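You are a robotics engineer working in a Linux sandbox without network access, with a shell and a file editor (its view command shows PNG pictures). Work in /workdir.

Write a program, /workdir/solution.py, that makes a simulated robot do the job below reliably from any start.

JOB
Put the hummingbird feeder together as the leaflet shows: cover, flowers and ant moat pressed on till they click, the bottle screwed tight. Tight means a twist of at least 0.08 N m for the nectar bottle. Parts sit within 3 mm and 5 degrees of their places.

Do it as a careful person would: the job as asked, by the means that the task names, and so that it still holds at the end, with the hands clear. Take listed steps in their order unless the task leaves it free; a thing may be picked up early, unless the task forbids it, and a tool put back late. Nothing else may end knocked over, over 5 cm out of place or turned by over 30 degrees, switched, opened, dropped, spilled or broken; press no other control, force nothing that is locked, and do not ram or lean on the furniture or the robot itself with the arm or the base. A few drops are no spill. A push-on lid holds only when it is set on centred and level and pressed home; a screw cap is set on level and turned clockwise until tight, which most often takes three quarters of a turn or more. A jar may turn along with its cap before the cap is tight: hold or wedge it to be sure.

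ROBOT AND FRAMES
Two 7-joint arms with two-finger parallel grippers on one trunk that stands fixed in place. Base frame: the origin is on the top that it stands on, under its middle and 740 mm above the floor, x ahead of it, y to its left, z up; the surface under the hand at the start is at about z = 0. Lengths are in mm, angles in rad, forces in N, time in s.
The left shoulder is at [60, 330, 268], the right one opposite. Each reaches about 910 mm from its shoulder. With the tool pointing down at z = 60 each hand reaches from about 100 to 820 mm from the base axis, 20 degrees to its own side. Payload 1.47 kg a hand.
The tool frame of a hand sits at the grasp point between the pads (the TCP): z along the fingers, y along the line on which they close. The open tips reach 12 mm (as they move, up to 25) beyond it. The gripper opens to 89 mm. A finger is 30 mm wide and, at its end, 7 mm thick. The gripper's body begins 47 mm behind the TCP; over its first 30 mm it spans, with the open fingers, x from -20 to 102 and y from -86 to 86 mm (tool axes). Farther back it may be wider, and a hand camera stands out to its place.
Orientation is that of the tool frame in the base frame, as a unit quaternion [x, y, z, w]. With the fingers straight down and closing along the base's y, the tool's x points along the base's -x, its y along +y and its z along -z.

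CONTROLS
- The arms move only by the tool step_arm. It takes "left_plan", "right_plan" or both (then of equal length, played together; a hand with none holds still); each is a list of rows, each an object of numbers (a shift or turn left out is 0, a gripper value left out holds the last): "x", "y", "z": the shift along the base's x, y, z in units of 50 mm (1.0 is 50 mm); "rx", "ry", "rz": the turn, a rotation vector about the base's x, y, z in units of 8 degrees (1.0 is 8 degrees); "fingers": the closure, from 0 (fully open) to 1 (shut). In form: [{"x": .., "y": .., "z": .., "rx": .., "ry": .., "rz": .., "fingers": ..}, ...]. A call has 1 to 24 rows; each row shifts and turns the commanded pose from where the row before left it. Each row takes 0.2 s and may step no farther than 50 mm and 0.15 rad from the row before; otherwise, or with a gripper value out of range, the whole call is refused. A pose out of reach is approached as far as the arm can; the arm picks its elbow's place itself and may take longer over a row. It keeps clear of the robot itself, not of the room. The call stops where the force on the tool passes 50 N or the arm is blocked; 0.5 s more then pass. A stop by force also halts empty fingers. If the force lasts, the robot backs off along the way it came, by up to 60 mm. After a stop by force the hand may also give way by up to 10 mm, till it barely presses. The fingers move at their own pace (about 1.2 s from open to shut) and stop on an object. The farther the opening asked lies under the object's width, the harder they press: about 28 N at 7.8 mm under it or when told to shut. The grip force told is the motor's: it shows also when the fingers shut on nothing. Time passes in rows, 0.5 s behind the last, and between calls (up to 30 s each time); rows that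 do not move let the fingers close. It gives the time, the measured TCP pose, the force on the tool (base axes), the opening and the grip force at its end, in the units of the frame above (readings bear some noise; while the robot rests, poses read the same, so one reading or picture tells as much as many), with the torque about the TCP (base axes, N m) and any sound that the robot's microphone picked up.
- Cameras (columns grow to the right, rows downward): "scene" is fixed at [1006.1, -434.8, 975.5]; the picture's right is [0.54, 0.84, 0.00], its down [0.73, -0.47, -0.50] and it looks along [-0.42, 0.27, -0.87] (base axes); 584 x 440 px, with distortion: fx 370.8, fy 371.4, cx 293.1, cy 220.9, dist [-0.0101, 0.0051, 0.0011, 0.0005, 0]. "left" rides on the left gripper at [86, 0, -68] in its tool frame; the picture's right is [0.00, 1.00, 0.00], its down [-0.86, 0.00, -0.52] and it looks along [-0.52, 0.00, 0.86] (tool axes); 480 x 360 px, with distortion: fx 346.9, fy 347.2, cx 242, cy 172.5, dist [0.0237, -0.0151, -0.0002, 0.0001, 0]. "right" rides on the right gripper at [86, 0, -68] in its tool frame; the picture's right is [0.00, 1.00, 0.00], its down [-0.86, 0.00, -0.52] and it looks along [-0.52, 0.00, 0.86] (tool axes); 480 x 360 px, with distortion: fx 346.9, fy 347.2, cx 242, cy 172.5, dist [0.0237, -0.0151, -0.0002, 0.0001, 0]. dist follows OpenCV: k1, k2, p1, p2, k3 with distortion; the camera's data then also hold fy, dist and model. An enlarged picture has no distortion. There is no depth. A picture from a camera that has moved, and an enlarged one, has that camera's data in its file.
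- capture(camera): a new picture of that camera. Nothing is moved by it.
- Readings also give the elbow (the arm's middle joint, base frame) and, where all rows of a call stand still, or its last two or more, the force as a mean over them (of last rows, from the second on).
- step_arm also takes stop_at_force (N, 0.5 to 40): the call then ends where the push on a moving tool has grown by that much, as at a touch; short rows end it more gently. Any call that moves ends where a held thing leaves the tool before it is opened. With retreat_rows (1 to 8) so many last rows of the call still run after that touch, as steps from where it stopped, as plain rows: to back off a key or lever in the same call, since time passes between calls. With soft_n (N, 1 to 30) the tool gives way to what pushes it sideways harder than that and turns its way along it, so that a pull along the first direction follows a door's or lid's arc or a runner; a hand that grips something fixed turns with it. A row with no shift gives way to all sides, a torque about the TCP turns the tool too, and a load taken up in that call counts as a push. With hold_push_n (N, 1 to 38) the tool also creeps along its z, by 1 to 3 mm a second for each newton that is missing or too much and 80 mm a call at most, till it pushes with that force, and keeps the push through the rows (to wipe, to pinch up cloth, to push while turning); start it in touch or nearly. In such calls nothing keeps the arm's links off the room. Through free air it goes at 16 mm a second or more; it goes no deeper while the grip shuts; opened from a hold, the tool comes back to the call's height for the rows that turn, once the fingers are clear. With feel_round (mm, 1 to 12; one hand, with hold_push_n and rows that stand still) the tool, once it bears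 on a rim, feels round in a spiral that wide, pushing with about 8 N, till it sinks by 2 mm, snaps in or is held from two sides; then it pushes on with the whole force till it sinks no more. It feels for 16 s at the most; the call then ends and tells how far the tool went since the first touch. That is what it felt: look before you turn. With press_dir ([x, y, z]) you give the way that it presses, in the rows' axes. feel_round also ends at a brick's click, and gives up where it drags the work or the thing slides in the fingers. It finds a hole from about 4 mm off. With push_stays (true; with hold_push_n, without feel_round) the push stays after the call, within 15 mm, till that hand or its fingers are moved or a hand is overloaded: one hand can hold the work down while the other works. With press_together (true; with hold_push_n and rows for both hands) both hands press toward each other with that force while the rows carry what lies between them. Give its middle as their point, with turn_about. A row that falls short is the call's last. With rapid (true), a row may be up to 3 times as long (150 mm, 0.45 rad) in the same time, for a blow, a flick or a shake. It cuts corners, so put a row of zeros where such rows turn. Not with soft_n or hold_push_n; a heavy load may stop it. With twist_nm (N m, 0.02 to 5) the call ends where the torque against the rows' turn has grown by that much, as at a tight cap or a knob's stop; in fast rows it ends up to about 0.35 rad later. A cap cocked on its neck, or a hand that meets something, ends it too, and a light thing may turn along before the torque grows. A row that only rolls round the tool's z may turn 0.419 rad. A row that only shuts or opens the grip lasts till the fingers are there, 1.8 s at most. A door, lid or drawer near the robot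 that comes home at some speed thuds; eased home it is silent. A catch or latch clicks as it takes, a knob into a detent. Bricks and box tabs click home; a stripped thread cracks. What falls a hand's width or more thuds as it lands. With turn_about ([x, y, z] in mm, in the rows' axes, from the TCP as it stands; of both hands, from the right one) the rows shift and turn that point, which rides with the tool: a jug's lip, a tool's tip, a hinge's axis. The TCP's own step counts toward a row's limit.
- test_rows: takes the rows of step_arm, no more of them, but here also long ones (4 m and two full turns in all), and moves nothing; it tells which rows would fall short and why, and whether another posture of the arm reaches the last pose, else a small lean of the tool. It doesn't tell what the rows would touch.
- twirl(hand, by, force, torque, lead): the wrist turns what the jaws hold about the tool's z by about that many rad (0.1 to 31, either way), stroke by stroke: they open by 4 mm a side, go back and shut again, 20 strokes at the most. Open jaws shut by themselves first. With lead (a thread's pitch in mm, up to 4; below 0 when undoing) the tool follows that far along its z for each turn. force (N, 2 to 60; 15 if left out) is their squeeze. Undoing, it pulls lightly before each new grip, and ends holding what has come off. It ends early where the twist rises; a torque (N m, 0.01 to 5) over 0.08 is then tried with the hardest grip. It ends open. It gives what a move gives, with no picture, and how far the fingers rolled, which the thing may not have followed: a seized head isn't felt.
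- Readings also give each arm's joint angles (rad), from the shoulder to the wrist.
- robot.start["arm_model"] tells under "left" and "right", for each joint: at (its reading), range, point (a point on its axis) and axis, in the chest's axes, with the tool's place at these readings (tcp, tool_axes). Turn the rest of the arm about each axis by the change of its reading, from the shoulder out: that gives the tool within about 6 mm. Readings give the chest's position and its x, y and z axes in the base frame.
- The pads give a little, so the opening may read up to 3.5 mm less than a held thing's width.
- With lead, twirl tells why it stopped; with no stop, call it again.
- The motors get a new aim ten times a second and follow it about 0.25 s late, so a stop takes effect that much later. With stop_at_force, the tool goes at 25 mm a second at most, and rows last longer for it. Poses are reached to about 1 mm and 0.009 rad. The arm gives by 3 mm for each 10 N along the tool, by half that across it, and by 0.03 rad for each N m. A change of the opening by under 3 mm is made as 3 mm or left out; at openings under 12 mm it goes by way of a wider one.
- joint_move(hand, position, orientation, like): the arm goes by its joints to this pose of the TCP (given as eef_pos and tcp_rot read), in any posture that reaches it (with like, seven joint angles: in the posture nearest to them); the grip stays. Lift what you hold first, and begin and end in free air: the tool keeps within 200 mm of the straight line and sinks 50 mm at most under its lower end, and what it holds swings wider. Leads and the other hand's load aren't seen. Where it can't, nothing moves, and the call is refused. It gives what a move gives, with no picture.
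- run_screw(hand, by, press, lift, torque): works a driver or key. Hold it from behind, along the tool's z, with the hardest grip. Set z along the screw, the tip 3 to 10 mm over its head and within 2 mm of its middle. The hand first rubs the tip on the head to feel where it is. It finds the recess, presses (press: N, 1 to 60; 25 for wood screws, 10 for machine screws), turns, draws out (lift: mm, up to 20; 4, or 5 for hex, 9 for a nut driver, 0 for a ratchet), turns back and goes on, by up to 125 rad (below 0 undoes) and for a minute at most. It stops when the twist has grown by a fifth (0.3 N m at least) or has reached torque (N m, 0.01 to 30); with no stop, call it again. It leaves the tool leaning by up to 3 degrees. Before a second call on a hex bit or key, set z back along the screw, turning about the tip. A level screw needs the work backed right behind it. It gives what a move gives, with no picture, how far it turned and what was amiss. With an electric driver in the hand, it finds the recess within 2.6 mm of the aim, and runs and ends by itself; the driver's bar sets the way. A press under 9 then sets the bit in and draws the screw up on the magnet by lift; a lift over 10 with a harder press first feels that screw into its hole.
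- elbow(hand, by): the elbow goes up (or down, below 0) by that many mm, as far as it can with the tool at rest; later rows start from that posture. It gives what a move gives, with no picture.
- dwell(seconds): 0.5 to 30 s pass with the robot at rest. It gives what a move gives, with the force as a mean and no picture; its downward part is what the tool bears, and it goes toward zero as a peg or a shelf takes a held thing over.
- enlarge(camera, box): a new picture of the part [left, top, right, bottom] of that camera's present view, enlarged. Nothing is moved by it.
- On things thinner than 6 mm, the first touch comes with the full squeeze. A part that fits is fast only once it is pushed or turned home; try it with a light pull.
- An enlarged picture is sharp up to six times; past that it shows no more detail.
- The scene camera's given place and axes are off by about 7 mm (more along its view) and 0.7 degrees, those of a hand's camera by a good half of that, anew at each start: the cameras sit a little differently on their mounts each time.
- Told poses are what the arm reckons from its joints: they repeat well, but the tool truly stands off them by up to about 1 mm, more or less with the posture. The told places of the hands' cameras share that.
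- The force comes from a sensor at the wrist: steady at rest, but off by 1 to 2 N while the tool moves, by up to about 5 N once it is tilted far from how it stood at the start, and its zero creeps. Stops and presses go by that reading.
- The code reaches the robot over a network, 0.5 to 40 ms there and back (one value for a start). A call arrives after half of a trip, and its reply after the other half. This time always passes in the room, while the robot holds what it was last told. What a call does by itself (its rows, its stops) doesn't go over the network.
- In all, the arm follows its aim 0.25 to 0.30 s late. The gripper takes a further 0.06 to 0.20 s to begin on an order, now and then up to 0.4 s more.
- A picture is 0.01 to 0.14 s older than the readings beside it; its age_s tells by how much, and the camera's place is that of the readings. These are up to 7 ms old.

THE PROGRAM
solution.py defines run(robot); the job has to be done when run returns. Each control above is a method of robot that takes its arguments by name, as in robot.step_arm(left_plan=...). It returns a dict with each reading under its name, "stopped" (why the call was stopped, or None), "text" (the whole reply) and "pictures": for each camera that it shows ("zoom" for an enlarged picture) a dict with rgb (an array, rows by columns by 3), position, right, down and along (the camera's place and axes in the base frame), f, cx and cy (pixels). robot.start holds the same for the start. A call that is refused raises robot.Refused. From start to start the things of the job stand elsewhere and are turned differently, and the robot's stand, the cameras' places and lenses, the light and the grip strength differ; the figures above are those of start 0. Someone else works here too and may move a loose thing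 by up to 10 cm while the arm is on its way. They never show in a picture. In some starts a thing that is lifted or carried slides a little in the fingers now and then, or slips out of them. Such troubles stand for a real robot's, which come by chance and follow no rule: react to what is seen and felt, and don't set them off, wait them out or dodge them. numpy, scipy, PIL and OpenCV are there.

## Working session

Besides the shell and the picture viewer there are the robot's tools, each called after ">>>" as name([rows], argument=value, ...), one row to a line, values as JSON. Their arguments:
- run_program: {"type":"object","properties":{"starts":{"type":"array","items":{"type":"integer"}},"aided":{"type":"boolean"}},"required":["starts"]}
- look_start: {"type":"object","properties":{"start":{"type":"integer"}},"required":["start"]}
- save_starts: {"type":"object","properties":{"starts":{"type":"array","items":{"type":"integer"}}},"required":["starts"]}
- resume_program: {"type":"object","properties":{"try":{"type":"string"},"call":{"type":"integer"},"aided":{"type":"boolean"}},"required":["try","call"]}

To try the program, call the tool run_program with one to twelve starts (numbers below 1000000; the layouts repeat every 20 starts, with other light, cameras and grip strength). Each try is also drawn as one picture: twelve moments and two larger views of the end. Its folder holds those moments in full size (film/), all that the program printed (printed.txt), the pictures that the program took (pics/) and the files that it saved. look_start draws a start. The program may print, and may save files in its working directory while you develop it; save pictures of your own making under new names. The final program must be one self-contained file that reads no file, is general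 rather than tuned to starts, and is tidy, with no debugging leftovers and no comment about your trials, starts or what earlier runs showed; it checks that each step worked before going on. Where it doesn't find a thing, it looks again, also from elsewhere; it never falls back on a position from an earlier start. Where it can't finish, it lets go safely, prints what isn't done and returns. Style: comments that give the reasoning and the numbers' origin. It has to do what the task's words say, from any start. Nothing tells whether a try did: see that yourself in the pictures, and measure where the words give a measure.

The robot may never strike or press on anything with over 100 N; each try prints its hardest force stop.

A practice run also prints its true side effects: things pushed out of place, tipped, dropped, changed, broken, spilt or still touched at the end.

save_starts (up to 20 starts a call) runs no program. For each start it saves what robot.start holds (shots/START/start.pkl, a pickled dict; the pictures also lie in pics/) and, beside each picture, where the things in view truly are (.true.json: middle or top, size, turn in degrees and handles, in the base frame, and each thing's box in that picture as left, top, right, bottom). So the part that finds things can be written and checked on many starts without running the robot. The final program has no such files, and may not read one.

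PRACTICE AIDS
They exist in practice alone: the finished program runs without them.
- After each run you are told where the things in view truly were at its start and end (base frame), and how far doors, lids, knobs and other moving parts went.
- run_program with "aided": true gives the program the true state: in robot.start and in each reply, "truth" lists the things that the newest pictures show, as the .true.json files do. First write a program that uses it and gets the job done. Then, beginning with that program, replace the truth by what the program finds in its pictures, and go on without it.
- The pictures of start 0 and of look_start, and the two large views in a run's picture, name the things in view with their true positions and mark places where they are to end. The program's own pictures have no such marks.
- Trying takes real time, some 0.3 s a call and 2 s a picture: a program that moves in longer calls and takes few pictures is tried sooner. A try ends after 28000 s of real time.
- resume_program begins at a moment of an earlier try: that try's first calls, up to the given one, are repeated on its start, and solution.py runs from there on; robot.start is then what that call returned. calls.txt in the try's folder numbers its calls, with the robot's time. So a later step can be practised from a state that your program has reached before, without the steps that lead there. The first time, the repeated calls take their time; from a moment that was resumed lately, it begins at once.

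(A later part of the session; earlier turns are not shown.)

```bash
cd /workdir; cat build.sh exp/head.py exp/e3.py dev/data.py dev/t_st.py dev/fake.py
```

```text
#!/bin/bash
# build.sh [extra.py ...]: solution.py = src/*.py + extras
cd /workdir && cat src/*.py "$@" > solution.py && python3 -m py_compile solution.py

import pickle, os
def run(robot):
    np.set_printoptions(precision=2,suppress=True,linewidth=200)
    robot.start=robot.dwell(seconds=1.0)
    robot.start['pictures']={c:robot.capture(camera=c)['pictures'][c] for c in ('left','right','scene')}
    rig=Rig(robot); D=[]; log=open('log.txt','w'); truth={}
    def P(*a): print(*a,file=log,flush=True)
    OFF=0; P(os.getcwd(),'OFF',OFF)
    def keep(v,tag):
        D.append(dict({k:x for k,x in v.__dict__.items() if k not in('logs','tints','robot_mask')},tag=tag,corr=rig.correction[v.camera])); return v
    def tr(name,near=None,cam='scene'):
        L=[t for t in robot.capture(camera=cam)['truth'] if name in t['name']]
        if near is not None: L=sorted(L,key=lambda t:length(np.array(t['centre'][:2])-near[:2]))[:1]
        return L
    def st(cam): P('  truth',[(t['name'][-6:],t['centre'],t['yaw'],t['tilt']) for t in robot.capture(camera=cam)['truth'] if length(np.array(t['centre'][:2])-site[:2])<90])
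    def show(h,tag,r):
        P(tag,'t',r['time_s'],rig.pose(h)[0],'F',rig.force(h),'T',r[h+'_wrist_torque'],'w',rig.width(h),(r['stopped'] or '')[:120],'|'.join(l for l in r['text'].split('\n') if not l.startswith(('left_','right_','chest','time_s','truth','stopped')) and 'joints allow' not in l)[:400])
    def calibrate(h):
        F=[keep(rig.enlarge(h,b),'finger') for b in ([0,210,200,360],[280,210,480,360])]
        for w in F: w.robot_mask=np.zeros(w.rgb.shape[:2],'u1')
        pose,sc=fit(fingers_shape(rig.width(h)),F[0].tool,F,(4,4,4,.005,.005,.005),(7,6,4,3,2,1,.6),F[0].tool[1])
        rig.correction[h]=compose(compose(invert(F[0].told),F[0].tool),compose(invert(pose),F[0].told)); P('calib',h,rig.correction[h][0],sc)
    def look(h,shape,pose,els=(1.03,1.25,.8,.6),d=None,slack=(10,10,.7,.01,.01,.3),go=True):
        c=pose[0]+pose[1]@shape.centre; d=d or 160+shape.size*.55
        opts=[(a,e) for a in around(12) for e in els]
        if go: rig.reach(h,[[camera_pose(c+(heading(a)*np.cos(e)+Z*np.sin(e))*d,-(heading(a)*np.cos(e)+Z*np.sin(e)))] for a,e in opts],np.array([abs(e-els[0])*2 for a,e in opts]),least_gap=12)
        v=keep(rig.close_up(h,c,shape.size+20),'look'); pose,sc=fit(shape,pose,[v],slack); P('  look',h,pose[0],pose[1][:,2],round(sc,2)); return pose
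    def grasp(r,low,width,yaw,tilt):
        cl=heading(yaw); u=np.cross(cl,Z); a=np.sin(tilt)*u-np.cos(tilt)*Z
        e=max(4,15-25*abs(tilt)); tipc=r*cl+u*np.sign(tilt)*(15*np.cos(tilt)-e)+Z*(low+15*abs(np.sin(tilt)))
        return tipc-a*tip_reach(width),np.c_[np.cross(cl,a),cl,a]
    def pick(h,name,pose,G,opening,hold=0):
        rig.obstacles.pop(name,None); rig.fingers(h,opening)
        ways=[[shifted(g,-50*g[1][:,2]),g,shifted(g,60*Z)] for g in (compose(pose,g) for g in G)]
        i=rig.reach(h,ways); rig.line(h,shifted(ways[i][1],-6*ways[i][1][1][:,2])); rig.line(h,ways[i][1]); rig.fingers(h,hold); show(h,'grip '+name,rig.now)
        held=compose(invert(rig.pose(h)),pose); show(h,'lift',rig.line(h,ways[i][2])); return held
    def inhand(h,shape,held):
        pose=compose(rig.pose(h),held); v=keep(rig.close_up(h,pose[0]+pose[1]@shape.centre,shape.size+15),'held')
        p,sc=fit(shape,compose(v.tool,held),[v],(3,1,3,.02,.1,.05),(4,3,2,1.2,.8),v.tool[1]); n=compose(invert(v.tool),p); P('  inhand d',n[0]-held[0],np.degrees(turn_between(held[1],n[1])),round(sc,2)); return n
    def over(h,held,foot,up,load):
        rig.load[h]=np.c_[held[0]+load[:,:3]@held[1].T,load[:,3]]
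        T=[compose((foot,turn(Z*y)),invert(held)) for y in around(24)]
        sp=rig.space(h,without=['feeder'],load=NO_BALLS)
        i=rig.reach(h,[[shifted(t,up*Z),t] for t in T],space=sp); rig.load[h]=NO_BALLS; return turn(Z*around(24)[i])
    def press(h,T,depth,stepmm,fmax=42):
        rig.line(h,shifted(T,(depth+3)*Z)); rig.line(h,shifted(T,(depth+3)*Z)); P('  seat z',T[0])
        show(h,'touch',rig.line(h,shifted(T,-1*Z),stop_at_force=3))
        for k in range(22):
            r=rig.call('step_arm',**{h+'_plan':[{'z':-stepmm/50}]}); show(h,' push',r)
            if r.get('heard') or r['stopped'] or rig.force(h)[2]>fmax: break
    def release(h,opening):
        f=rig.force(h)[2]; rig.call('step_arm',**{h+'_plan':[{'z':max(0,f-3)*.28/50}]}); show(h,'eased',rig.now)
        rig.fingers(h,opening); p=rig.pose(h); rig.line(h,shifted(p,-60*p[1][:,2]))
    B=lambda c,r:np.array([[*c,r]],float)

import pickle, time
def run(robot):
    rig=Rig(robot); D=[]; log=open('log.txt','w')
    def keep(v,tag,**kw):
        D.append(dict(v.__dict__,tag=tag,joints={h:rig.joints(h) for h in HANDS},**kw))
    truth={}
    def note():
        for t in rig.now.get('truth',[]):
            truth[(t['name'],)+tuple(t['centre'])]=t
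    note()
    for c in ('scene','left','right'): keep(rig.view_of(c,robot.start['pictures'][c]),'start')
    try:
        rig.obstacles['unseen']=np.array([[400,0,1500,290.]])
        rig.free+=[(480,0,250),(400,300,220),(400,-300,190)]
        for h in HANDS:
            at,R=rig.pose(h)
            if at[2]<330: rig.line(h,(vec(at[0],at[1],330),R))
        for h in sorted(HANDS,key=lambda h:abs(rig.pose(h)[0][1])):
            s=outward(h)
            todo=[(vec(x,y*s,540),np.radians(a*s)) for x,y,a in ((400,250,12),(370,250,100),(590,260,180),(380,400,-90))]
            while todo:
                ways=[]
                for at,al in todo:
                  for da in (0,.25,-.25):
                    p=camera_pose(at,heading(al+da)*0.616-Z*0.788); ways+=[[shifted(p,p[1][:,1]*k*30),shifted(p,-p[1][:,1]*k*30)] for k in (1,-1)]
                try: i=rig.reach(h,ways,np.tile([0,0,.6,.6,.6,.6],len(todo)))
                except Failed as e: print('survey',h,todo,e); break
                keep(rig.capture(h),'pairA'); rig.line(h,ways[i][1]); r=robot.capture(camera=h); rig.now['truth']=r['truth']; note(); keep(rig.view_of(h,r['pictures'][h]),'pairB')
                print(h,todo[i//6],rig.now['time_s'],rig.joints(h),file=log)
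                if np.allclose(todo[i//6][1],-np.pi/2*s):
                    keep(rig.enlarge(h,[0,210,200,360]),'finger'); keep(rig.enlarge(h,[280,210,480,360]),'finger')
                todo.pop(i//6)
            rig.reach(h,[[(vec(380,330*s,400),turn(Z*y)@DOWN)] for y in around(8)])
        keep(rig.capture('scene'),'scene')
        del rig.obstacles['unseen']
        for k,t in truth.items():
            c=np.array(t['centre']); R=turn(Z*np.radians(t['yaw']))
            if 'leaflet' in t['name']:
                rig.obstacles[k]=np.array([(*(c+R@vec(x,y,0))[:2],35,(min(275,(y+97)*2.2+50) if not t['tilt'] else 200)) for x in np.linspace(-190,190,9) for y in np.linspace(-80,80,4)*(1.5 if t['tilt'] else 1)])
            elif 'board' in t['name']: rig.obstacles[k]=np.array([(*(c+R@vec(x,0,0))[:2],35,55) for x in np.linspace(-150,150,7)])
            else: rig.obstacles[k]=np.array([(c[0],c[1],max(t['size'])/2,t['foot_top_z'][1])]); rig.free.append((c[0],c[1],130))
        parts=[t for t in truth.values() if 'leaflet' not in t['name'] and 'board' not in t['name']]
        def hand_of(t): return min(HANDS,key=lambda h:abs(length((np.array(t['centre'])-SHOULDER[h])[:2])-400))
        for h in HANDS:
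            for t in sorted(parts,key=lambda t:t['centre'][0]):
                if hand_of(t)!=h and 'basin' not in t['name']: continue
                c=np.array(t['centre']); size=max(t['size']); last=None
                for k in range(2):
                    d=(170+size*0.55)*(1 if k==0 else 0.85)
                    opts=[(a,e) for a in around(12) for e in (1.03,1.25,0.8,0.6,0.4) if last is None or abs((a-last+np.pi)%(2*np.pi)-np.pi)>0.9]
                    ways=[[camera_pose(c+(heading(a)*np.cos(e)+Z*np.sin(e))*d,-(heading(a)*np.cos(e)+Z*np.sin(e)))] for a,e in opts]
                    t0=time.process_time()
                    try: i=rig.reach(h,ways,np.array([abs(e-1.03)*2 for a,e in opts]),least_gap=12)
                    except Failed as e: print(t['name'],c,h,k,e); break
                    last=opts[i][0]
                    print(h,t['name'],c,opts[i],rig.now['time_s'],rig.joints(h),round(time.process_time()-t0,1),file=log)
                    if k==0: keep(rig.capture(h),'wide',thing=t)
                    keep(rig.close_up(h,c,size*1.15+20),'close',thing=t)
            rig.reach(h,[[(vec(380,330*outward(h),400),turn(Z*y)@DOWN)] for y in around(8)])
        rig.now['truth']=robot.capture(camera='scene')['truth']
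    except Failed as e: print('FAILED',e)
    finally:
        pickle.dump(dict(views=D,truth=list(truth.values())),open('data.pkl','wb')); log.close()
import pickle, glob, sys, numpy as np, cv2
sys.path.insert(0,'/workdir'); from mont import mont
np.set_printoptions(precision=2,suppress=True,linewidth=170)
def load(pat='006_*'):
    return {int(f.split('start')[1].split('/')[0]):pickle.load(open(f,'rb')) for f in sorted(glob.glob(f'/workdir/runs/{pat}/data.pkl'))}
import builtins
def lib():
    src=''.join(open(f).read() for f in sorted(glob.glob('/workdir/src/*.py')))
    open('/tmp/sol.py','w').write(src); sys.path.insert(0,'/tmp'); import sol; return sol
S=lib(); globals().update({k:v for k,v in vars(S).items() if not k.startswith('__')})
def mk(v,corr=None):
    at,ax=v['told']
    pic=dict(rgb=v['rgb'],position=at,right=ax[:,0],down=ax[:,1],along=ax[:,2],f=v['focal'][0],fy=v['focal'][1],cx=v['middle'][0],cy=v['middle'][1],dist=v.get('dist',0))
    balls={h:robot_balls(h,v['joints'][h],89) for h in HANDS} if 'joints' in v else v['balls']
    w=View(pic,v['camera'],corr or NO_CORRECTION,balls,v['tool'] and compose(invert(v['tool']),v['told']),v['width']); w.tag=v.get('tag'); w.thing=v.get('thing'); return w
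def draw(view,shape,pose,text='',k=2,gamma=1):
    im=cv2.resize((255*(view.rgb[:,:,::-1]/255.)**gamma).astype('u1'),None,fx=k,fy=k,interpolation=cv2.INTER_CUBIC)
    loc,n,kind=contour(shape,pose,view,4); P=pose[0]+loc@pose[1].T
    for u,ok in zip(view.project(P),view.shows(P)): cv2.circle(im,tuple(np.round((u*k+(k-1)/2)*8).astype(int).tolist()),6,(0,255,0) if ok else (255,0,0),-1,shift=3)
    cv2.putText(im,text,(4,22),0,.7,(0,255,255),2); return im
def corrections(D):
    C={'scene':NO_CORRECTION}
    for h in HANDS:
        F=[mk(v) for v in D['views'] if v['tag']=='finger' and v['camera']==h]
        for w in F: w.robot_mask=np.zeros(w.rgb.shape[:2],'u1')
        pose,sc=fit(fingers_shape(F[0].width),F[0].tool,F,(4,4,4,.005,.005,.005),(7,6,4,3,2,1,.6),F[0].tool[1])
        C[h]=compose(compose(invert(F[0].told),F[0].tool),compose(invert(pose),F[0].told))
    return C
from data import *
import time
A=load(sys.argv[1] if len(sys.argv)>1 else '006_*'); L=pickle.load(open('layouts.pkl','rb')); ims=[]
PAT=dict(disc=('red',[(0,55,1),(70,82,-1)],0),moat=('red',[(0,24,1),(36,48,-1)],0),flower=('yellow',[(0,11,1),(20,30,-.7)],0),ring=('dark',[(80,91,1),(98,110,-.5),(30,52,-.5)],0),bottle=('pink',[(0,22,1),(36,46,-1)],25),board=('wood',[(0,32,1),(42,56,-1)],137))
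for s,D in A.items():
    C=corrections(D); V=[mk(v,C[v['camera']]) for v in D['views'] if v['tag'] in('pairA','pairB')]; t=time.time()
    cor,Cs=tall_things(list(zip(V[::2],V[1::2]))); t1=time.time()-t
    T=TopView(V,cor); t2=time.time()-t; F={k:T.places(*p) for k,p in PAT.items()}; print(s,len(Cs),'%.1f %.1f %.1f'%(t1,t2,time.time()-t))
    for k,f in F.items():
        tr=[np.array(c[:2]) for n,c,*_ in L[s%20] if k[-5:] in n or k=='disc' and('basin' in n or 'cover' in n)]
        print('   ',k,[(round(sc,2),int(min([length(p[:2]-c) for c in tr]+[999]))) for sc,p,a in f][:6])
    k=.35; rgb=sum(w[...,None]*v.sample(v.rgb,v.project(T.points)) for v,w in zip(V,T.weights))/(sum(T.weights)[...,None]+1e-6)
    im=cv2.resize(rgb.astype('u1')[:,:,::-1].transpose(1,0,2)[::-1,::-1].copy(),None,fx=4*k,fy=4*k); px=lambda p:(int((930-p[1])*k),int((1030-p[0])*k))
    for c in Cs: cv2.circle(im,px(c),2,tuple(map(int,cv2.applyColorMap(np.uint8([[min(255,c[3]/450*255)]]),cv2.COLORMAP_JET)[0,0])),-1)
    for n,c,sz,y,t in L[s%20]:
        if 'leaf' in n: b=cv2.boxPoints(((float(c[0]),float(c[1])),(float(sz[0]),float(sz[1])),float(np.degrees(y)))); cv2.polylines(im,[np.array([px(p) for p in b])],True,(255,255,255))
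    cv2.putText(im,str(s),(5,20),0,.7,(0,255,255)); ims.append(im)
mont(ims,'/workdir/v/a.png',3,650)
# dry run on a purely kinematic stand-in
import pickle, json, sys, os, time, numpy as np
exec(open('/workdir/solution.py').read())
class Fake:
    class Refused(Exception): pass
    def __init__(s,i):
        s.start=pickle.load(open(f'/workdir/shots/{i}/start.pkl','rb')); s.tr=json.load(open(f'/workdir/shots/{i}/pics/000_scene.true.json'))['things']; s.start['truth']=s.tr
        s.q={h:np.array(s.start[h+'_joint angles']) for h in HANDS}; s.t=0; s.n=0
    def rep(s):
        r=dict(stopped=None,text='',time_s=round(s.t,1))
        for h in HANDS:
            p,R=tool_at(h,s.q[h]); r.update({h+'_eef_pos':p,h+'_tcp_rot':Rotation.from_matrix(R).as_quat(),h+'_joint angles':s.q[h]})
        return r
    def joint_move(s,hand,position,orientation,like): s.t+=1+abs(s.q[hand]-like).max(); s.n+=1; s.q[hand]=np.array(like); return s.rep()
    def step_arm(s,**kw):
        for h in HANDS:
            for row in kw.get(h+'_plan',[]):
                p,R=tool_at(h,s.q[h]); p=p+50*vec(row['x'],row['y'],row['z']); R=turn(np.radians(8*vec(row['rx'],row['ry'],row['rz'])))@R
                s.q[h]=solve_joints(h,p[None],R[None],s.q[h][None])[0][0]; s.t+=.2
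        s.t+=.5; return s.rep()
    def capture(s,camera): return dict(pictures=s.start['pictures'],truth=s.tr)
    def enlarge(s,camera,box): return dict(pictures=dict(zoom=s.start['pictures'][camera]))
os.chdir('/tmp')
for i in range(20):
    f=Fake(i); t0=time.time(); run(f)
    print(i,round(f.t),f.n,round(time.time()-t0,1))
```

```bash
cd /workdir; cat exp/e5.py exp/e7.py exp/e8.py exp/e9.py
```

```text
import pickle, os
def run(robot):
    np.set_printoptions(precision=2,suppress=True,linewidth=200)
    rig=Rig(robot); D=[]; log=open('log.txt','w'); truth={}
    def P(*a): print(*a,file=log,flush=True)
    OFF=[0,0,1.2,2.2,3.2,1.8][int(abs(robot.start['pictures']['scene']['f'])*10)%6]; P(os.getcwd(),'OFF',OFF)
    def keep(v,tag):
        D.append(dict({k:x for k,x in v.__dict__.items() if k not in('logs','tints','robot_mask')},tag=tag,corr=rig.correction[v.camera])); return v
    def tr(name,near=None,cam='scene'):
        L=[t for t in robot.capture(camera=cam)['truth'] if name in t['name']]
        if near is not None: L=sorted(L,key=lambda t:length(np.array(t['centre'][:2])-near[:2]))[:1]
        return L
    def st(cam): P('  truth',[(t['name'][-6:],t['centre'],t['yaw'],t['tilt']) for t in robot.capture(camera=cam)['truth'] if length(np.array(t['centre'][:2])-site[:2])<90])
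    def show(h,tag,r):
        P(tag,'t',r['time_s'],rig.pose(h)[0],'F',rig.force(h),'T',r[h+'_wrist_torque'],'w',rig.width(h),r['stopped'],'|'.join(l for l in r['text'].split('\n') if not l.startswith(('left_','right_','chest','time_s','truth')))[:400],[ (k,r[k]) for k in r if not k.startswith(('left_','right_','chest','time_s','truth','text','stopped','pictures'))])
    def calibrate(h):
        F=[keep(rig.enlarge(h,b),'finger') for b in ([0,210,200,360],[280,210,480,360])]
        for w in F: w.robot_mask=np.zeros(w.rgb.shape[:2],'u1')
        pose,sc=fit(fingers_shape(rig.width(h)),F[0].tool,F,(4,4,4,.005,.005,.005),(7,6,4,3,2,1,.6),F[0].tool[1])
        rig.correction[h]=compose(compose(invert(F[0].told),F[0].tool),compose(invert(pose),F[0].told)); P('calib',h,rig.correction[h][0],sc)
    def look(h,shape,pose,els=(1.03,1.25,.8,.6),d=None,slack=(10,10,.7,.01,.01,.3),go=True):
        c=pose[0]+pose[1]@shape.centre; d=d or 160+shape.size*.55
        opts=[(a,e) for a in around(12) for e in els]
        if go: rig.reach(h,[[camera_pose(c+(heading(a)*np.cos(e)+Z*np.sin(e))*d,-(heading(a)*np.cos(e)+Z*np.sin(e)))] for a,e in opts],np.array([abs(e-els[0])*2 for a,e in opts]),least_gap=12)
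        v=keep(rig.close_up(h,c,shape.size+20),'look'); pose,sc=fit(shape,pose,[v],slack); P('  look',h,pose[0],pose[1][:,2],round(sc,2)); return pose
    def grasp(r,low,width,yaw,tilt):
        cl=heading(yaw); u=np.cross(cl,Z); a=np.sin(tilt)*u-np.cos(tilt)*Z
        e=max(4,15-25*abs(tilt)); tipc=r*cl+u*np.sign(tilt)*(15*np.cos(tilt)-e)+Z*(low+15*abs(np.sin(tilt)))
        return tipc-a*tip_reach(width),np.c_[np.cross(cl,a),cl,a]
    def pick(h,name,pose,G,opening,hold=0):
        rig.obstacles.pop(name,None); rig.fingers(h,opening)
        ways=[[shifted(g,-50*g[1][:,2]),g,shifted(g,60*Z)] for g in (compose(pose,g) for g in G)]
        i=rig.reach(h,ways); rig.line(h,shifted(ways[i][1],-6*ways[i][1][1][:,2])); rig.line(h,ways[i][1]); rig.fingers(h,hold); show(h,'grip '+name,rig.now)
        held=compose(invert(rig.pose(h)),pose); show(h,'lift',rig.line(h,ways[i][2])); return held
    def inhand(h,shape,held):
        pose=compose(rig.pose(h),held); v=keep(rig.close_up(h,pose[0]+pose[1]@shape.centre,shape.size+15),'held')
        p,sc=fit(shape,compose(v.tool,held),[v],(3,1,3,.02,.1,.05),(4,3,2,1.2,.8),v.tool[1]); n=compose(invert(v.tool),p); P('  inhand d',n[0]-held[0],np.degrees(turn_between(held[1],n[1])),round(sc,2)); return n
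    def over(h,held,foot,up,load):
        rig.load[h]=np.c_[held[0]+load[:,:3]@held[1].T,load[:,3]]
        T=[compose((foot,turn(Z*y)),invert(held)) for y in around(24)]
        sp=rig.space(h,without=['feeder'],load=NO_BALLS)
        i=rig.reach(h,[[shifted(t,up*Z),t] for t in T],space=sp); rig.load[h]=NO_BALLS; return turn(Z*around(24)[i])
    def press(h,T,depth,stepmm,fmax=42):
        rig.line(h,shifted(T,(depth+3)*Z)); rig.line(h,shifted(T,(depth+3)*Z)); P('  seat z',T[0])
        show(h,'touch',rig.line(h,shifted(T,-1*Z),stop_at_force=3))
        for k in range(22):
            r=rig.call('step_arm',**{h+'_plan':[{'z':-stepmm/50}]}); show(h,' push',r)
            if 'click' in r['text'] or r['stopped'] or rig.force(h)[2]>fmax: break
    def release(h,opening):
        f=rig.force(h)[2]; rig.call('step_arm',**{h+'_plan':[{'z':max(0,f-3)*.28/50}]}); show(h,'eased',rig.now)
        rig.fingers(h,opening); p=rig.pose(h); rig.line(h,shifted(p,-60*p[1][:,2]))
    B=lambda c,r:np.array([[*c,r]],float)
    try:
        for h in HANDS:
            at,R=rig.pose(h); rig.line(h,(vec(at[0],at[1],max(330,at[2])),R))
        rig.obstacles['leaflet']=np.array([(615+y,90-x,35,min(275,(y+97)*2.2+50)) for x in np.linspace(-190,190,9) for y in np.linspace(-70,80,4)])
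        rig.obstacles['board']=np.array([(212,538+y,35,55) for y in np.linspace(-150,150,7)]); rig.obstacles['low']=np.array([[300,200,800,5.]])
        rig.free+=[(480,0,250),(400,300,220),(400,-300,190),(14,796,130),(360,533,130)]
        site=vec(350,170,0); I=np.eye(3); L,Rt='left','right'
        rig.reach(Rt,[[(vec(380,-330,400),turn(Z*y)@DOWN)] for y in around(8)]); calibrate(Rt)
        rig.reach(L,[[(vec(380,250,300),turn(Z*y)@DOWN)] for y in (0,.3,-.3)]); calibrate(L)
        c0=lambda t:np.array(t['centre'])*(1,1,0)
        basin=look(L,BASIN,(c0(tr('basin',cam=L)[0]),I))
        held=pick(L,'basin',basin,[grasp(57.5,23,3,y,0) for y in around(12)],22); held=inhand(L,BASIN,held)
        Ry=over(L,held,site,50,B((0,0,20),65)); T=compose((site,Ry),invert(held)); rig.line(L,shifted(T,5*Z)); show(L,'down',rig.line(L,shifted(T,-3*Z),stop_at_force=3)); release(L,22)
        basin=look(L,BASIN,(site,I)); rig.obstacles['feeder']=B(site[:2].tolist()+[91],70)
        t=tr('ring')[0]; ring=look(L,RING,(c0(t),turn(Z*np.radians(t['yaw']))),slack=(10,10,.7,.01,.01,.001))
        held=pick(L,'ring',ring,[grasp(86.3,7,8,y,0) for y in around(6,np.pi/6)],22); 
        Ry=over(L,held,basin[0]+18.4*Z,45,B((0,0,10),20)); held=inhand(L,RING,held); T=compose((basin[0]+18.4*Z+OFF*X,Ry),invert(held))
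        rig.line(L,shifted(T,26*Z)); show(L,'ring down',rig.line(L,shifted(T,-3*Z),stop_at_force=4)); P('  want',T[0]); release(L,22); st(L)
        basin=look(L,RING,(basin[0]+18.4*Z,I)); basin=(basin[0]*(1,1,0),I)
        look(L,BASIN,(basin[0]+25*Z,I),els=(.45,.6),d=290,slack=(.1,)*6)
        t=tr('cover')[0]; cover=look(Rt,COVER,(c0(t),turn(Z*np.radians(t['yaw']+45))))
        held=pick(Rt,'cover',cover,[grasp(0,14.5,38,y,0) for y in around(4,np.pi/4)],52)
        Ry=over(Rt,held,basin[0]+28*Z,45,B((0,0,15),20)); held=inhand(Rt,COVER,held); keep(rig.close_up(L,basin[0]+55*Z,170),'obs')
        press(Rt,compose((basin[0]+28*Z+OFF*X,Ry),invert(held)),12,1.5); keep(rig.close_up(L,basin[0]+35*Z,150),'obs'); st(L); release(Rt,52); st(L)
        rig.reach(Rt,[[(vec(300,-330,400),turn(Z*y)@DOWN)] for y in around(8)])
        cover=look(L,COVER,(basin[0]+28*Z,Ry),slack=(10,10,5,.02,.02,.3))
        look(Rt,BASIN,(basin[0]+40*Z,I),els=(.45,.6),d=290,slack=(.1,)*6)
        for k,f in enumerate((vec(360,533,0),vec(159,633,0))):
            t=tr('flower',f,L if k else 'scene'); t=t[0] if t and length(c0(t[0])-f)<110 else dict(centre=f,yaw=(-51,24)[k])
            fl=look(L,FLOWER,(c0(t),turn(Z*np.radians(t['yaw']+36))))
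            if k: rig.obstacles.pop('board')
            held=pick(L,'flower',fl,[grasp(0,12.6,13.5,y,0) for y in around(12)],28); inhand(L,FLOWER,held)
            port=cover[0]+cover[1]@(PORTS[2*k]+15*Z); Ry=over(L,held,port,40,B((0,0,12),15)); n=inhand(L,FLOWER,held)
            cover=look(L,COVER,cover,go=False,slack=(3,3,1,.01,.01,.05)); port=cover[0]+cover[1]@(PORTS[2*k]+15*Z); keep(rig.close_up(Rt,port+35*Z,90),'obs')
            press(L,compose((port+OFF*(X,Y)[k]*(1,.7)[k],Ry),invert(held)),9,1.2); keep(rig.close_up(Rt,port+15*Z,60),'obs'); st(Rt); release(L,28); st(L)
        rig.obstacles['board']=np.array([(212,538+y,35,55) for y in np.linspace(-150,150,7)])
        c=vec(14,796,27); rig.reach(L,[[(vec(100,760,200),turn(Z*y)@DOWN)] for y in around(12)]); t=tr('bottle',cam=L); c=np.array(t[0]['centre']) if t else c
        look(L,BOTTLE,(c-60*Z,I),slack=(.1,)*6); v=rig.close_up(L,c,160); best=max((fit(BOTTLE,(c-R@BOTTLE.centre,R),[v],(5,5,2,.03,.03,.2)) for R in (np.c_[Z,np.cross(heading(a),Z),heading(a)] for a in around(12))),key=lambda r:r[1]); bottle=best[0]; P('bottle',bottle,best[1])
        ax=bottle[1][:,2]; cl=unit(np.cross(Z,ax)); a=unit(-ax-Z); pp=bottle[0]+75*ax
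        G=[compose(invert(bottle),(pp-a*(tip_reach(54)-12),np.c_[np.cross(cl*s,a),cl*s,a])) for s in (1,-1)]; G=[g for g in G if g[1][2,0]<0]
        held=pick(L,'bottle',bottle,G,74); held=inhand(L,BOTTLE,held); rig.line(L,shifted(rig.pose(L),80*Z))
        Ry=over(L,held,cover[0]+22*Z,30,np.array([[0,0,z,27.] for z in (27,60,93)])); held=inhand(L,BOTTLE,held); keep(rig.capture(L),'wide')
        cover=look(L,COVER,cover,go=False,slack=(3,3,1,.01,.01,.05)); keep(rig.close_up(Rt,cover[0]+70*Z,170),'obs')
        press(L,compose((cover[0]+18*Z+OFF*X,Ry),invert(held)),13,1.5,12); keep(rig.close_up(Rt,cover[0]+70*Z,170),'obs'); st(Rt); release(L,74); st(Rt)
        pickle.dump(dict(cover=cover,corr=rig.correction),open('state.pkl','wb')); P('cover',cover,rig.correction)
    except Failed as e: P('FAILED',e); print('FAILED',e)
    finally: pickle.dump(D,open('data.pkl','wb')); log.close()

import pickle, os
def run(robot):
    np.set_printoptions(precision=2,suppress=True,linewidth=200)
    robot.start=robot.dwell(seconds=1.0)
    robot.start['pictures']={c:robot.capture(camera=c)['pictures'][c] for c in ('left','right','scene')}
    rig=Rig(robot); D=[]; log=open('log.txt','w'); truth={}
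    def P(*a): print(*a,file=log,flush=True)
    OFF=0; P(os.getcwd(),'OFF',OFF)
    def keep(v,tag):
        D.append(dict({k:x for k,x in v.__dict__.items() if k not in('logs','tints','robot_mask')},tag=tag,corr=rig.correction[v.camera])); return v
    def tr(name,near=None,cam='scene'):
        L=[t for t in robot.capture(camera=cam)['truth'] if name in t['name']]
        if near is not None: L=sorted(L,key=lambda t:length(np.array(t['centre'][:2])-near[:2]))[:1]
        return L
    def st(cam): P('  truth',[(t['name'][-6:],t['centre'],t['yaw'],t['tilt']) for t in robot.capture(camera=cam)['truth'] if length(np.array(t['centre'][:2])-site[:2])<90])
    def show(h,tag,r):
        P(tag,'t',r['time_s'],rig.pose(h)[0],'F',rig.force(h),'T',r[h+'_wrist_torque'],'w',rig.width(h),(r['stopped'] or '')[:120],'|'.join(l for l in r['text'].split('\n') if not l.startswith(('left_','right_','chest','time_s','truth','stopped')) and 'joints allow' not in l)[:400])
    def calibrate(h):
        F=[keep(rig.enlarge(h,b),'finger') for b in ([0,210,200,360],[280,210,480,360])]
        for w in F: w.robot_mask=np.zeros(w.rgb.shape[:2],'u1')
        pose,sc=fit(fingers_shape(rig.width(h)),F[0].tool,F,(4,4,4,.005,.005,.005),(7,6,4,3,2,1,.6),F[0].tool[1])
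        rig.correction[h]=compose(compose(invert(F[0].told),F[0].tool),compose(invert(pose),F[0].told)); P('calib',h,rig.correction[h][0],sc)
    def look(h,shape,pose,els=(1.03,1.25,.8,.6),d=None,slack=(10,10,.7,.01,.01,.3),go=True):
        c=pose[0]+pose[1]@shape.centre; d=d or 160+shape.size*.55
        opts=[(a,e) for a in around(12) for e in els]
        if go: rig.reach(h,[[camera_pose(c+(heading(a)*np.cos(e)+Z*np.sin(e))*d,-(heading(a)*np.cos(e)+Z*np.sin(e)))] for a,e in opts],np.array([abs(e-els[0])*2 for a,e in opts]),least_gap=12)
        v=keep(rig.close_up(h,c,shape.size+20),'look'); pose,sc=fit(shape,pose,[v],slack); P('  look',h,pose[0],pose[1][:,2],round(sc,2)); return pose
    def grasp(r,low,width,yaw,tilt):
        cl=heading(yaw); u=np.cross(cl,Z); a=np.sin(tilt)*u-np.cos(tilt)*Z
        e=max(4,15-25*abs(tilt)); tipc=r*cl+u*np.sign(tilt)*(15*np.cos(tilt)-e)+Z*(low+15*abs(np.sin(tilt)))
        return tipc-a*tip_reach(width),np.c_[np.cross(cl,a),cl,a]
    def pick(h,name,pose,G,opening,hold=0):
        rig.obstacles.pop(name,None); rig.fingers(h,opening)
        ways=[[shifted(g,-50*g[1][:,2]),g,shifted(g,60*Z)] for g in (compose(pose,g) for g in G)]
        i=rig.reach(h,ways); rig.line(h,shifted(ways[i][1],-6*ways[i][1][1][:,2])); rig.line(h,ways[i][1]); rig.fingers(h,hold); show(h,'grip '+name,rig.now)
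        held=compose(invert(rig.pose(h)),pose); show(h,'lift',rig.line(h,ways[i][2])); return held
    def inhand(h,shape,held):
        pose=compose(rig.pose(h),held); v=keep(rig.close_up(h,pose[0]+pose[1]@shape.centre,shape.size+15),'held')
        p,sc=fit(shape,compose(v.tool,held),[v],(3,1,3,.02,.1,.05),(4,3,2,1.2,.8),v.tool[1]); n=compose(invert(v.tool),p); P('  inhand d',n[0]-held[0],np.degrees(turn_between(held[1],n[1])),round(sc,2)); return n
    def over(h,held,foot,up,load):
        rig.load[h]=np.c_[held[0]+load[:,:3]@held[1].T,load[:,3]]
        T=[compose((foot,turn(Z*y)),invert(held)) for y in around(24)]
        sp=rig.space(h,without=['feeder'],load=NO_BALLS)
        i=rig.reach(h,[[shifted(t,up*Z),t] for t in T],space=sp); rig.load[h]=NO_BALLS; return turn(Z*around(24)[i])
    def press(h,T,depth,stepmm,fmax=42):
        rig.line(h,shifted(T,(depth+3)*Z)); rig.line(h,shifted(T,(depth+3)*Z)); P('  seat z',T[0])
        show(h,'touch',rig.line(h,shifted(T,-1*Z),stop_at_force=3))
        for k in range(22):
            r=rig.call('step_arm',**{h+'_plan':[{'z':-stepmm/50}]}); show(h,' push',r)
            if r.get('heard') or r['stopped'] or rig.force(h)[2]>fmax: break
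    def release(h,opening):
        f=rig.force(h)[2]; rig.call('step_arm',**{h+'_plan':[{'z':max(0,f-3)*.28/50}]}); show(h,'eased',rig.now)
        rig.fingers(h,opening); p=rig.pose(h); rig.line(h,shifted(p,-60*p[1][:,2]))
    B=lambda c,r:np.array([[*c,r]],float)
    try:
        rig.obstacles['leaflet']=np.array([(615+y,90-x,35,min(275,(y+97)*2.2+50)) for x in np.linspace(-190,190,9) for y in np.linspace(-70,80,4)])
        rig.obstacles['board']=np.array([(212,538+y,35,55) for y in np.linspace(-150,150,7)]); rig.obstacles['low']=np.array([[300,200,800,5.]])
        rig.free+=[(480,0,250),(400,300,220),(400,-300,190),(14,796,200),(360,533,200)]
        site=vec(357.5,168,0); I=np.eye(3); L,Rt='left','right'; rig.obstacles['feeder']=np.array([[356,168,91,70.],[356,168,28,175]])
        rig.correction[L]=(vec(4.52,0,4.45),I); rig.correction[Rt]=(vec(-3.04,3.02,9.03),I)
        def tt(): 
            P('   ',[(t['name'][-5:],t['centre'],t['yaw'],t['tilt']) for t in robot.capture(camera='scene')['truth'] if t['name'][-5:] in('cover','ottle',' moat')])
        rig.fingers(L,74); rig.line(L,shifted(rig.pose(L),80*Z))
        top=site+(52+120-45+tip_reach(54))*Z
        ways=[[(top+70*Z,turn(Z*y)@DOWN),(top,turn(Z*y)@DOWN)] for y in around(24)]
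        sp=rig.space(L,without=['feeder']); c,J=sp.postures(ways); i=int(np.argmin(c+(J[:,6]-2.6)**2)); P(rig.travel(L,J[i]),J[i],rig.joints(L))
        rig.line(L,shifted(ways[i][1],5*Z)); rig.line(L,ways[i][1]); rig.fingers(L,0); show(L,'grip',rig.now); tt(); keep(rig.capture(L),'wide')
        for k in range(14):
            r=rig.call('step_arm',left_plan=[{'rz':-np.degrees(.2)/8}]*2,hold_push_n=12); show(L,'turn',r); P('    q7',rig.joints(L)[6],'yaw',round(np.degrees(azimuth(rig.pose(L)[1][:,0])),1)); tt()
            if abs(r['left_wrist_torque'][2])>.35 or abs(rig.joints(L)[6])>2.7 and k>2: break
        keep(rig.close_up(Rt,site+70*Z,170),'obs')
    except Failed as e: P('FAILED',e); print('FAILED',e)
    finally: pickle.dump(D,open('data.pkl','wb')); log.close()

import pickle, os
def run(robot):
    np.set_printoptions(precision=2,suppress=True,linewidth=200)
    robot.start=robot.dwell(seconds=1.0)
    robot.start['pictures']={c:robot.capture(camera=c)['pictures'][c] for c in ('left','right','scene')}
    rig=Rig(robot); D=[]; log=open('log.txt','w'); truth={}
    def P(*a): print(*a,file=log,flush=True)
    OFF=0; P(os.getcwd(),'OFF',OFF)
    def keep(v,tag):
        D.append(dict({k:x for k,x in v.__dict__.items() if k not in('logs','tints','robot_mask')},tag=tag,corr=rig.correction[v.camera])); return v
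    def tr(name,near=None,cam='scene'):
        L=[t for t in robot.capture(camera=cam)['truth'] if name in t['name']]
        if near is not None: L=sorted(L,key=lambda t:length(np.array(t['centre'][:2])-near[:2]))[:1]
        return L
    def st(cam): P('  truth',[(t['name'][-6:],t['centre'],t['yaw'],t['tilt']) for t in robot.capture(camera=cam)['truth'] if length(np.array(t['centre'][:2])-site[:2])<90])
    def show(h,tag,r):
        P(tag,'t',r['time_s'],rig.pose(h)[0],'F',rig.force(h),'T',r[h+'_wrist_torque'],'w',rig.width(h),(r['stopped'] or '')[:120],'|'.join(l for l in r['text'].split('\n') if not l.startswith(('left_','right_','chest','time_s','truth','stopped')) and 'joints allow' not in l)[:400])
    def calibrate(h):
        F=[keep(rig.enlarge(h,b),'finger') for b in ([0,210,200,360],[280,210,480,360])]
        for w in F: w.robot_mask=np.zeros(w.rgb.shape[:2],'u1')
        pose,sc=fit(fingers_shape(rig.width(h)),F[0].tool,F,(4,4,4,.005,.005,.005),(7,6,4,3,2,1,.6),F[0].tool[1])
        rig.correction[h]=compose(compose(invert(F[0].told),F[0].tool),compose(invert(pose),F[0].told)); P('calib',h,rig.correction[h][0],sc)
    def look(h,shape,pose,els=(1.03,1.25,.8,.6),d=None,slack=(10,10,.7,.01,.01,.3),go=True):
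        c=pose[0]+pose[1]@shape.centre; d=d or 160+shape.size*.55
        opts=[(a,e) for a in around(12) for e in els]
        if go: rig.reach(h,[[camera_pose(c+(heading(a)*np.cos(e)+Z*np.sin(e))*d,-(heading(a)*np.cos(e)+Z*np.sin(e)))] for a,e in opts],np.array([abs(e-els[0])*2 for a,e in opts]),least_gap=12)
        v=keep(rig.close_up(h,c,shape.size+20),'look'); pose,sc=fit(shape,pose,[v],slack); P('  look',h,pose[0],pose[1][:,2],round(sc,2)); return pose
    def grasp(r,low,width,yaw,tilt):
        cl=heading(yaw); u=np.cross(cl,Z); a=np.sin(tilt)*u-np.cos(tilt)*Z
        e=max(4,15-25*abs(tilt)); tipc=r*cl+u*np.sign(tilt)*(15*np.cos(tilt)-e)+Z*(low+15*abs(np.sin(tilt)))
        return tipc-a*tip_reach(width),np.c_[np.cross(cl,a),cl,a]
    def pick(h,name,pose,G,opening,hold=0):
        rig.obstacles.pop(name,None); rig.fingers(h,opening)
        ways=[[shifted(g,-50*g[1][:,2]),g,shifted(g,60*Z)] for g in (compose(pose,g) for g in G)]
        i=rig.reach(h,ways); rig.line(h,shifted(ways[i][1],-6*ways[i][1][1][:,2])); rig.line(h,ways[i][1]); rig.fingers(h,hold); show(h,'grip '+name,rig.now)
        held=compose(invert(rig.pose(h)),pose); show(h,'lift',rig.line(h,ways[i][2])); return held
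    def inhand(h,shape,held):
        pose=compose(rig.pose(h),held); v=keep(rig.close_up(h,pose[0]+pose[1]@shape.centre,shape.size+15),'held')
        p,sc=fit(shape,compose(v.tool,held),[v],(3,1,3,.02,.1,.05),(4,3,2,1.2,.8),v.tool[1]); n=compose(invert(v.tool),p); P('  inhand d',n[0]-held[0],np.degrees(turn_between(held[1],n[1])),round(sc,2)); return n
    def over(h,held,foot,up,load):
        rig.load[h]=np.c_[held[0]+load[:,:3]@held[1].T,load[:,3]]
        T=[compose((foot,turn(Z*y)),invert(held)) for y in around(24)]
        sp=rig.space(h,without=['feeder'],load=NO_BALLS)
        i=rig.reach(h,[[shifted(t,up*Z),t] for t in T],space=sp); rig.load[h]=NO_BALLS; return turn(Z*around(24)[i])
    def press(h,T,depth,stepmm,fmax=42):
        rig.line(h,shifted(T,(depth+3)*Z)); rig.line(h,shifted(T,(depth+3)*Z)); P('  seat z',T[0])
        show(h,'touch',rig.line(h,shifted(T,-1*Z),stop_at_force=3))
        for k in range(22):
            r=rig.call('step_arm',**{h+'_plan':[{'z':-stepmm/50}]}); show(h,' push',r)
            if r.get('heard') or r['stopped'] or rig.force(h)[2]>fmax: break
    def release(h,opening):
        f=rig.force(h)[2]; rig.call('step_arm',**{h+'_plan':[{'z':max(0,f-3)*.28/50}]}); show(h,'eased',rig.now)
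        rig.fingers(h,opening); p=rig.pose(h); rig.line(h,shifted(p,-60*p[1][:,2]))
    B=lambda c,r:np.array([[*c,r]],float)
    try:
        rig.obstacles['leaflet']=np.array([(615+y,90-x,35,min(275,(y+97)*2.2+50)) for x in np.linspace(-190,190,9) for y in np.linspace(-70,80,4)])
        rig.obstacles['board']=np.array([(212,538+y,35,55) for y in np.linspace(-150,150,7)]); rig.obstacles['low']=np.array([[300,200,800,5.]])
        rig.free+=[(480,0,250),(400,300,220),(400,-300,190),(14,796,200),(360,533,200)]
        site=vec(357.5,168,0); I=np.eye(3); L,Rt='left','right'; rig.obstacles['feeder']=np.array([[356,168,91,70.],[356,168,28,175]])
        rig.correction[L]=(vec(4.52,0,4.45),I); rig.correction[Rt]=(vec(-3.04,3.02,9.03),I)
        def tt(): 
            P('   ',[(t['name'][-5:],t['centre'],t['yaw'],t['tilt']) for t in robot.capture(camera='scene')['truth'] if t['name'][-5:] in('cover','ottle',' moat')])
        rig.call('step_arm',left_plan=[{'z':7/50}]); rig.fingers(L,68); show(L,'open',rig.now); tt()
        show(L,'back',rig.call('step_arm',left_plan=[{'rz':np.degrees(.41)/8}]*11)); rig.fingers(L,0); show(L,'grip',rig.now)
        show(L,'fast',rig.call('step_arm',left_plan=[{'rz':-np.degrees(.21)/8}]*24,hold_push_n=15,twist_nm=0.04)); P('    q7',rig.joints(L)[6]); tt()
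        for k in range(8):
            r=rig.call('step_arm',left_plan=[{'rz':-np.degrees(.06)/8}],hold_push_n=15); show(L,'turn',r); P('    q7',rig.joints(L)[6],'yaw',round(np.degrees(azimuth(rig.pose(L)[1][:,0])),1)); tt()
            if abs(r['left_wrist_torque'][2])>.45 or abs(rig.joints(L)[6])>2.8 and k>2: break
        keep(rig.close_up(Rt,site+70*Z,170),'obs')
    except Failed as e: P('FAILED',e); print('FAILED',e)
    finally: pickle.dump(D,open('data.pkl','wb')); log.close()

import pickle, os
def run(robot):
    np.set_printoptions(precision=2,suppress=True,linewidth=200)
    robot.start=robot.dwell(seconds=1.0)
    robot.start['pictures']={c:robot.capture(camera=c)['pictures'][c] for c in ('left','right','scene')}
    rig=Rig(robot); D=[]; log=open('log.txt','w'); truth={}
    def P(*a): print(*a,file=log,flush=True)
    OFF=0; P(os.getcwd(),'OFF',OFF)
    def keep(v,tag):
        D.append(dict({k:x for k,x in v.__dict__.items() if k not in('logs','tints','robot_mask')},tag=tag,corr=rig.correction[v.camera])); return v
    def tr(name,near=None,cam='scene'):
        L=[t for t in robot.capture(camera=cam)['truth'] if name in t['name']]
        if near is not None: L=sorted(L,key=lambda t:length(np.array(t['centre'][:2])-near[:2]))[:1]
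        return L
    def st(cam): P('  truth',[(t['name'][-6:],t['centre'],t['yaw'],t['tilt']) for t in robot.capture(camera=cam)['truth'] if length(np.array(t['centre'][:2])-site[:2])<90])
    def show(h,tag,r):
        P(tag,'t',r['time_s'],rig.pose(h)[0],'F',rig.force(h),'T',r[h+'_wrist_torque'],'w',rig.width(h),(r['stopped'] or '')[:120],'|'.join(l for l in r['text'].split('\n') if not l.startswith(('left_','right_','chest','time_s','truth','stopped')) and 'joints allow' not in l)[:400])
    def calibrate(h):
        F=[keep(rig.enlarge(h,b),'finger') for b in ([0,210,200,360],[280,210,480,360])]
        for w in F: w.robot_mask=np.zeros(w.rgb.shape[:2],'u1')
        pose,sc=fit(fingers_shape(rig.width(h)),F[0].tool,F,(4,4,4,.005,.005,.005),(7,6,4,3,2,1,.6),F[0].tool[1])
        rig.correction[h]=compose(compose(invert(F[0].told),F[0].tool),compose(invert(pose),F[0].told)); P('calib',h,rig.correction[h][0],sc)
    def look(h,shape,pose,els=(1.03,1.25,.8,.6),d=None,slack=(10,10,.7,.01,.01,.3),go=True):
        c=pose[0]+pose[1]@shape.centre; d=d or 160+shape.size*.55
        opts=[(a,e) for a in around(12) for e in els]
        if go: rig.reach(h,[[camera_pose(c+(heading(a)*np.cos(e)+Z*np.sin(e))*d,-(heading(a)*np.cos(e)+Z*np.sin(e)))] for a,e in opts],np.array([abs(e-els[0])*2 for a,e in opts]),least_gap=12)
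        v=keep(rig.close_up(h,c,shape.size+20),'look'); pose,sc=fit(shape,pose,[v],slack); P('  look',h,pose[0],pose[1][:,2],round(sc,2)); return pose
    def grasp(r,low,width,yaw,tilt):
        cl=heading(yaw); u=np.cross(cl,Z); a=np.sin(tilt)*u-np.cos(tilt)*Z
        e=max(4,15-25*abs(tilt)); tipc=r*cl+u*np.sign(tilt)*(15*np.cos(tilt)-e)+Z*(low+15*abs(np.sin(tilt)))
        return tipc-a*tip_reach(width),np.c_[np.cross(cl,a),cl,a]
    def pick(h,name,pose,G,opening,hold=0):
        rig.obstacles.pop(name,None); rig.fingers(h,opening)
        ways=[[shifted(g,-50*g[1][:,2]),g,shifted(g,60*Z)] for g in (compose(pose,g) for g in G)]
        i=rig.reach(h,ways); rig.line(h,shifted(ways[i][1],-6*ways[i][1][1][:,2])); rig.line(h,ways[i][1]); rig.fingers(h,hold); show(h,'grip '+name,rig.now)
        held=compose(invert(rig.pose(h)),pose); show(h,'lift',rig.line(h,ways[i][2])); return held
    def inhand(h,shape,held):
        pose=compose(rig.pose(h),held); v=keep(rig.close_up(h,pose[0]+pose[1]@shape.centre,shape.size+15),'held')
        p,sc=fit(shape,compose(v.tool,held),[v],(3,1,3,.02,.1,.05),(4,3,2,1.2,.8),v.tool[1]); n=compose(invert(v.tool),p); P('  inhand d',n[0]-held[0],np.degrees(turn_between(held[1],n[1])),round(sc,2)); return n
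    def over(h,held,foot,up,load):
        rig.load[h]=np.c_[held[0]+load[:,:3]@held[1].T,load[:,3]]
        T=[compose((foot,turn(Z*y)),invert(held)) for y in around(24)]
        sp=rig.space(h,without=['feeder'],load=NO_BALLS)
        i=rig.reach(h,[[shifted(t,up*Z),t] for t in T],space=sp); rig.load[h]=NO_BALLS; return turn(Z*around(24)[i])
    def press(h,T,depth,stepmm,fmax=42):
        rig.line(h,shifted(T,(depth+3)*Z)); rig.line(h,shifted(T,(depth+3)*Z)); P('  seat z',T[0])
        show(h,'touch',rig.line(h,shifted(T,-1*Z),stop_at_force=3))
        for k in range(22):
            r=rig.call('step_arm',**{h+'_plan':[{'z':-stepmm/50}]}); show(h,' push',r)
            if r.get('heard') or r['stopped'] or rig.force(h)[2]>fmax: break
    def release(h,opening):
        f=rig.force(h)[2]; rig.call('step_arm',**{h+'_plan':[{'z':max(0,f-3)*.28/50}]}); show(h,'eased',rig.now)
        rig.fingers(h,opening); p=rig.pose(h); rig.line(h,shifted(p,-60*p[1][:,2]))
    B=lambda c,r:np.array([[*c,r]],float)
    try:
        rig.obstacles['leaflet']=np.array([(615+y,90-x,35,min(275,(y+97)*2.2+50)) for x in np.linspace(-190,190,9) for y in np.linspace(-70,80,4)])
        rig.obstacles['board']=np.array([(212,538+y,35,55) for y in np.linspace(-150,150,7)]); rig.obstacles['low']=np.array([[300,200,800,5.]])
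        rig.free+=[(480,0,250),(400,300,220),(400,-300,190),(14,796,200),(360,533,200)]
        site=vec(357.5,168,0); I=np.eye(3); L,Rt='left','right'; rig.obstacles['feeder']=np.array([[356,168,91,70.],[356,168,28,175]])
        rig.correction[L]=(vec(4.52,0,4.45),I); rig.correction[Rt]=(vec(-3.04,3.02,9.03),I)
        def tt(): 
            P('   ',[(t['name'][-5:],t['centre'],t['yaw'],t['tilt']) for t in robot.capture(camera='scene')['truth'] if t['name'][-5:] in('cover','ottle',' moat')])
        show(L,'ease',rig.call('step_arm',left_plan=[{'z':8/50}])); rig.fingers(L,89); show(L,'open',rig.now); tt(); rig.line(L,shifted(rig.pose(L),90*Z))
        site=vec(361,167,0); b=look(L,BOTTLE,(site+44*Z,I),els=(.5,.7),slack=(8,8,2,.01,.01,.01)); 
        m=look(L,MOAT,(vec(339,464,0),I)); held=pick(L,'moat',m,[grasp(0,18,54,y,0) for y in around(12)],72); held=inhand(L,MOAT,held)
        Ry=over(L,held,b[0]+130*Z,30,B((0,0,25),28)); held=inhand(L,MOAT,held); keep(rig.capture(L),'wide'); b2=look(L,BOTTLE,b,go=False,slack=(8,8,2,.01,.01,.01))
        T=compose((b[0]+106.5*Z,Ry),invert(held)); P('seat',T[0]); rig.line(L,shifted(T,18*Z)); show(L,'touch',rig.line(L,shifted(T,-1*Z),stop_at_force=3))
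        for f in (10,17,24,31,38):
            r=rig.call('step_arm',left_plan=[{}]*2,hold_push_n=f); show(L,'push',r)
            if r.get('heard'): break
        tt(); release(L,72); tt(); keep(rig.capture(L),'wide')
        keep(rig.close_up(Rt,site+70*Z,170),'obs')
    except Failed as e: P('FAILED',e); print('FAILED',e)
    finally: pickle.dump(D,open('data.pkl','wb')); log.close()
```

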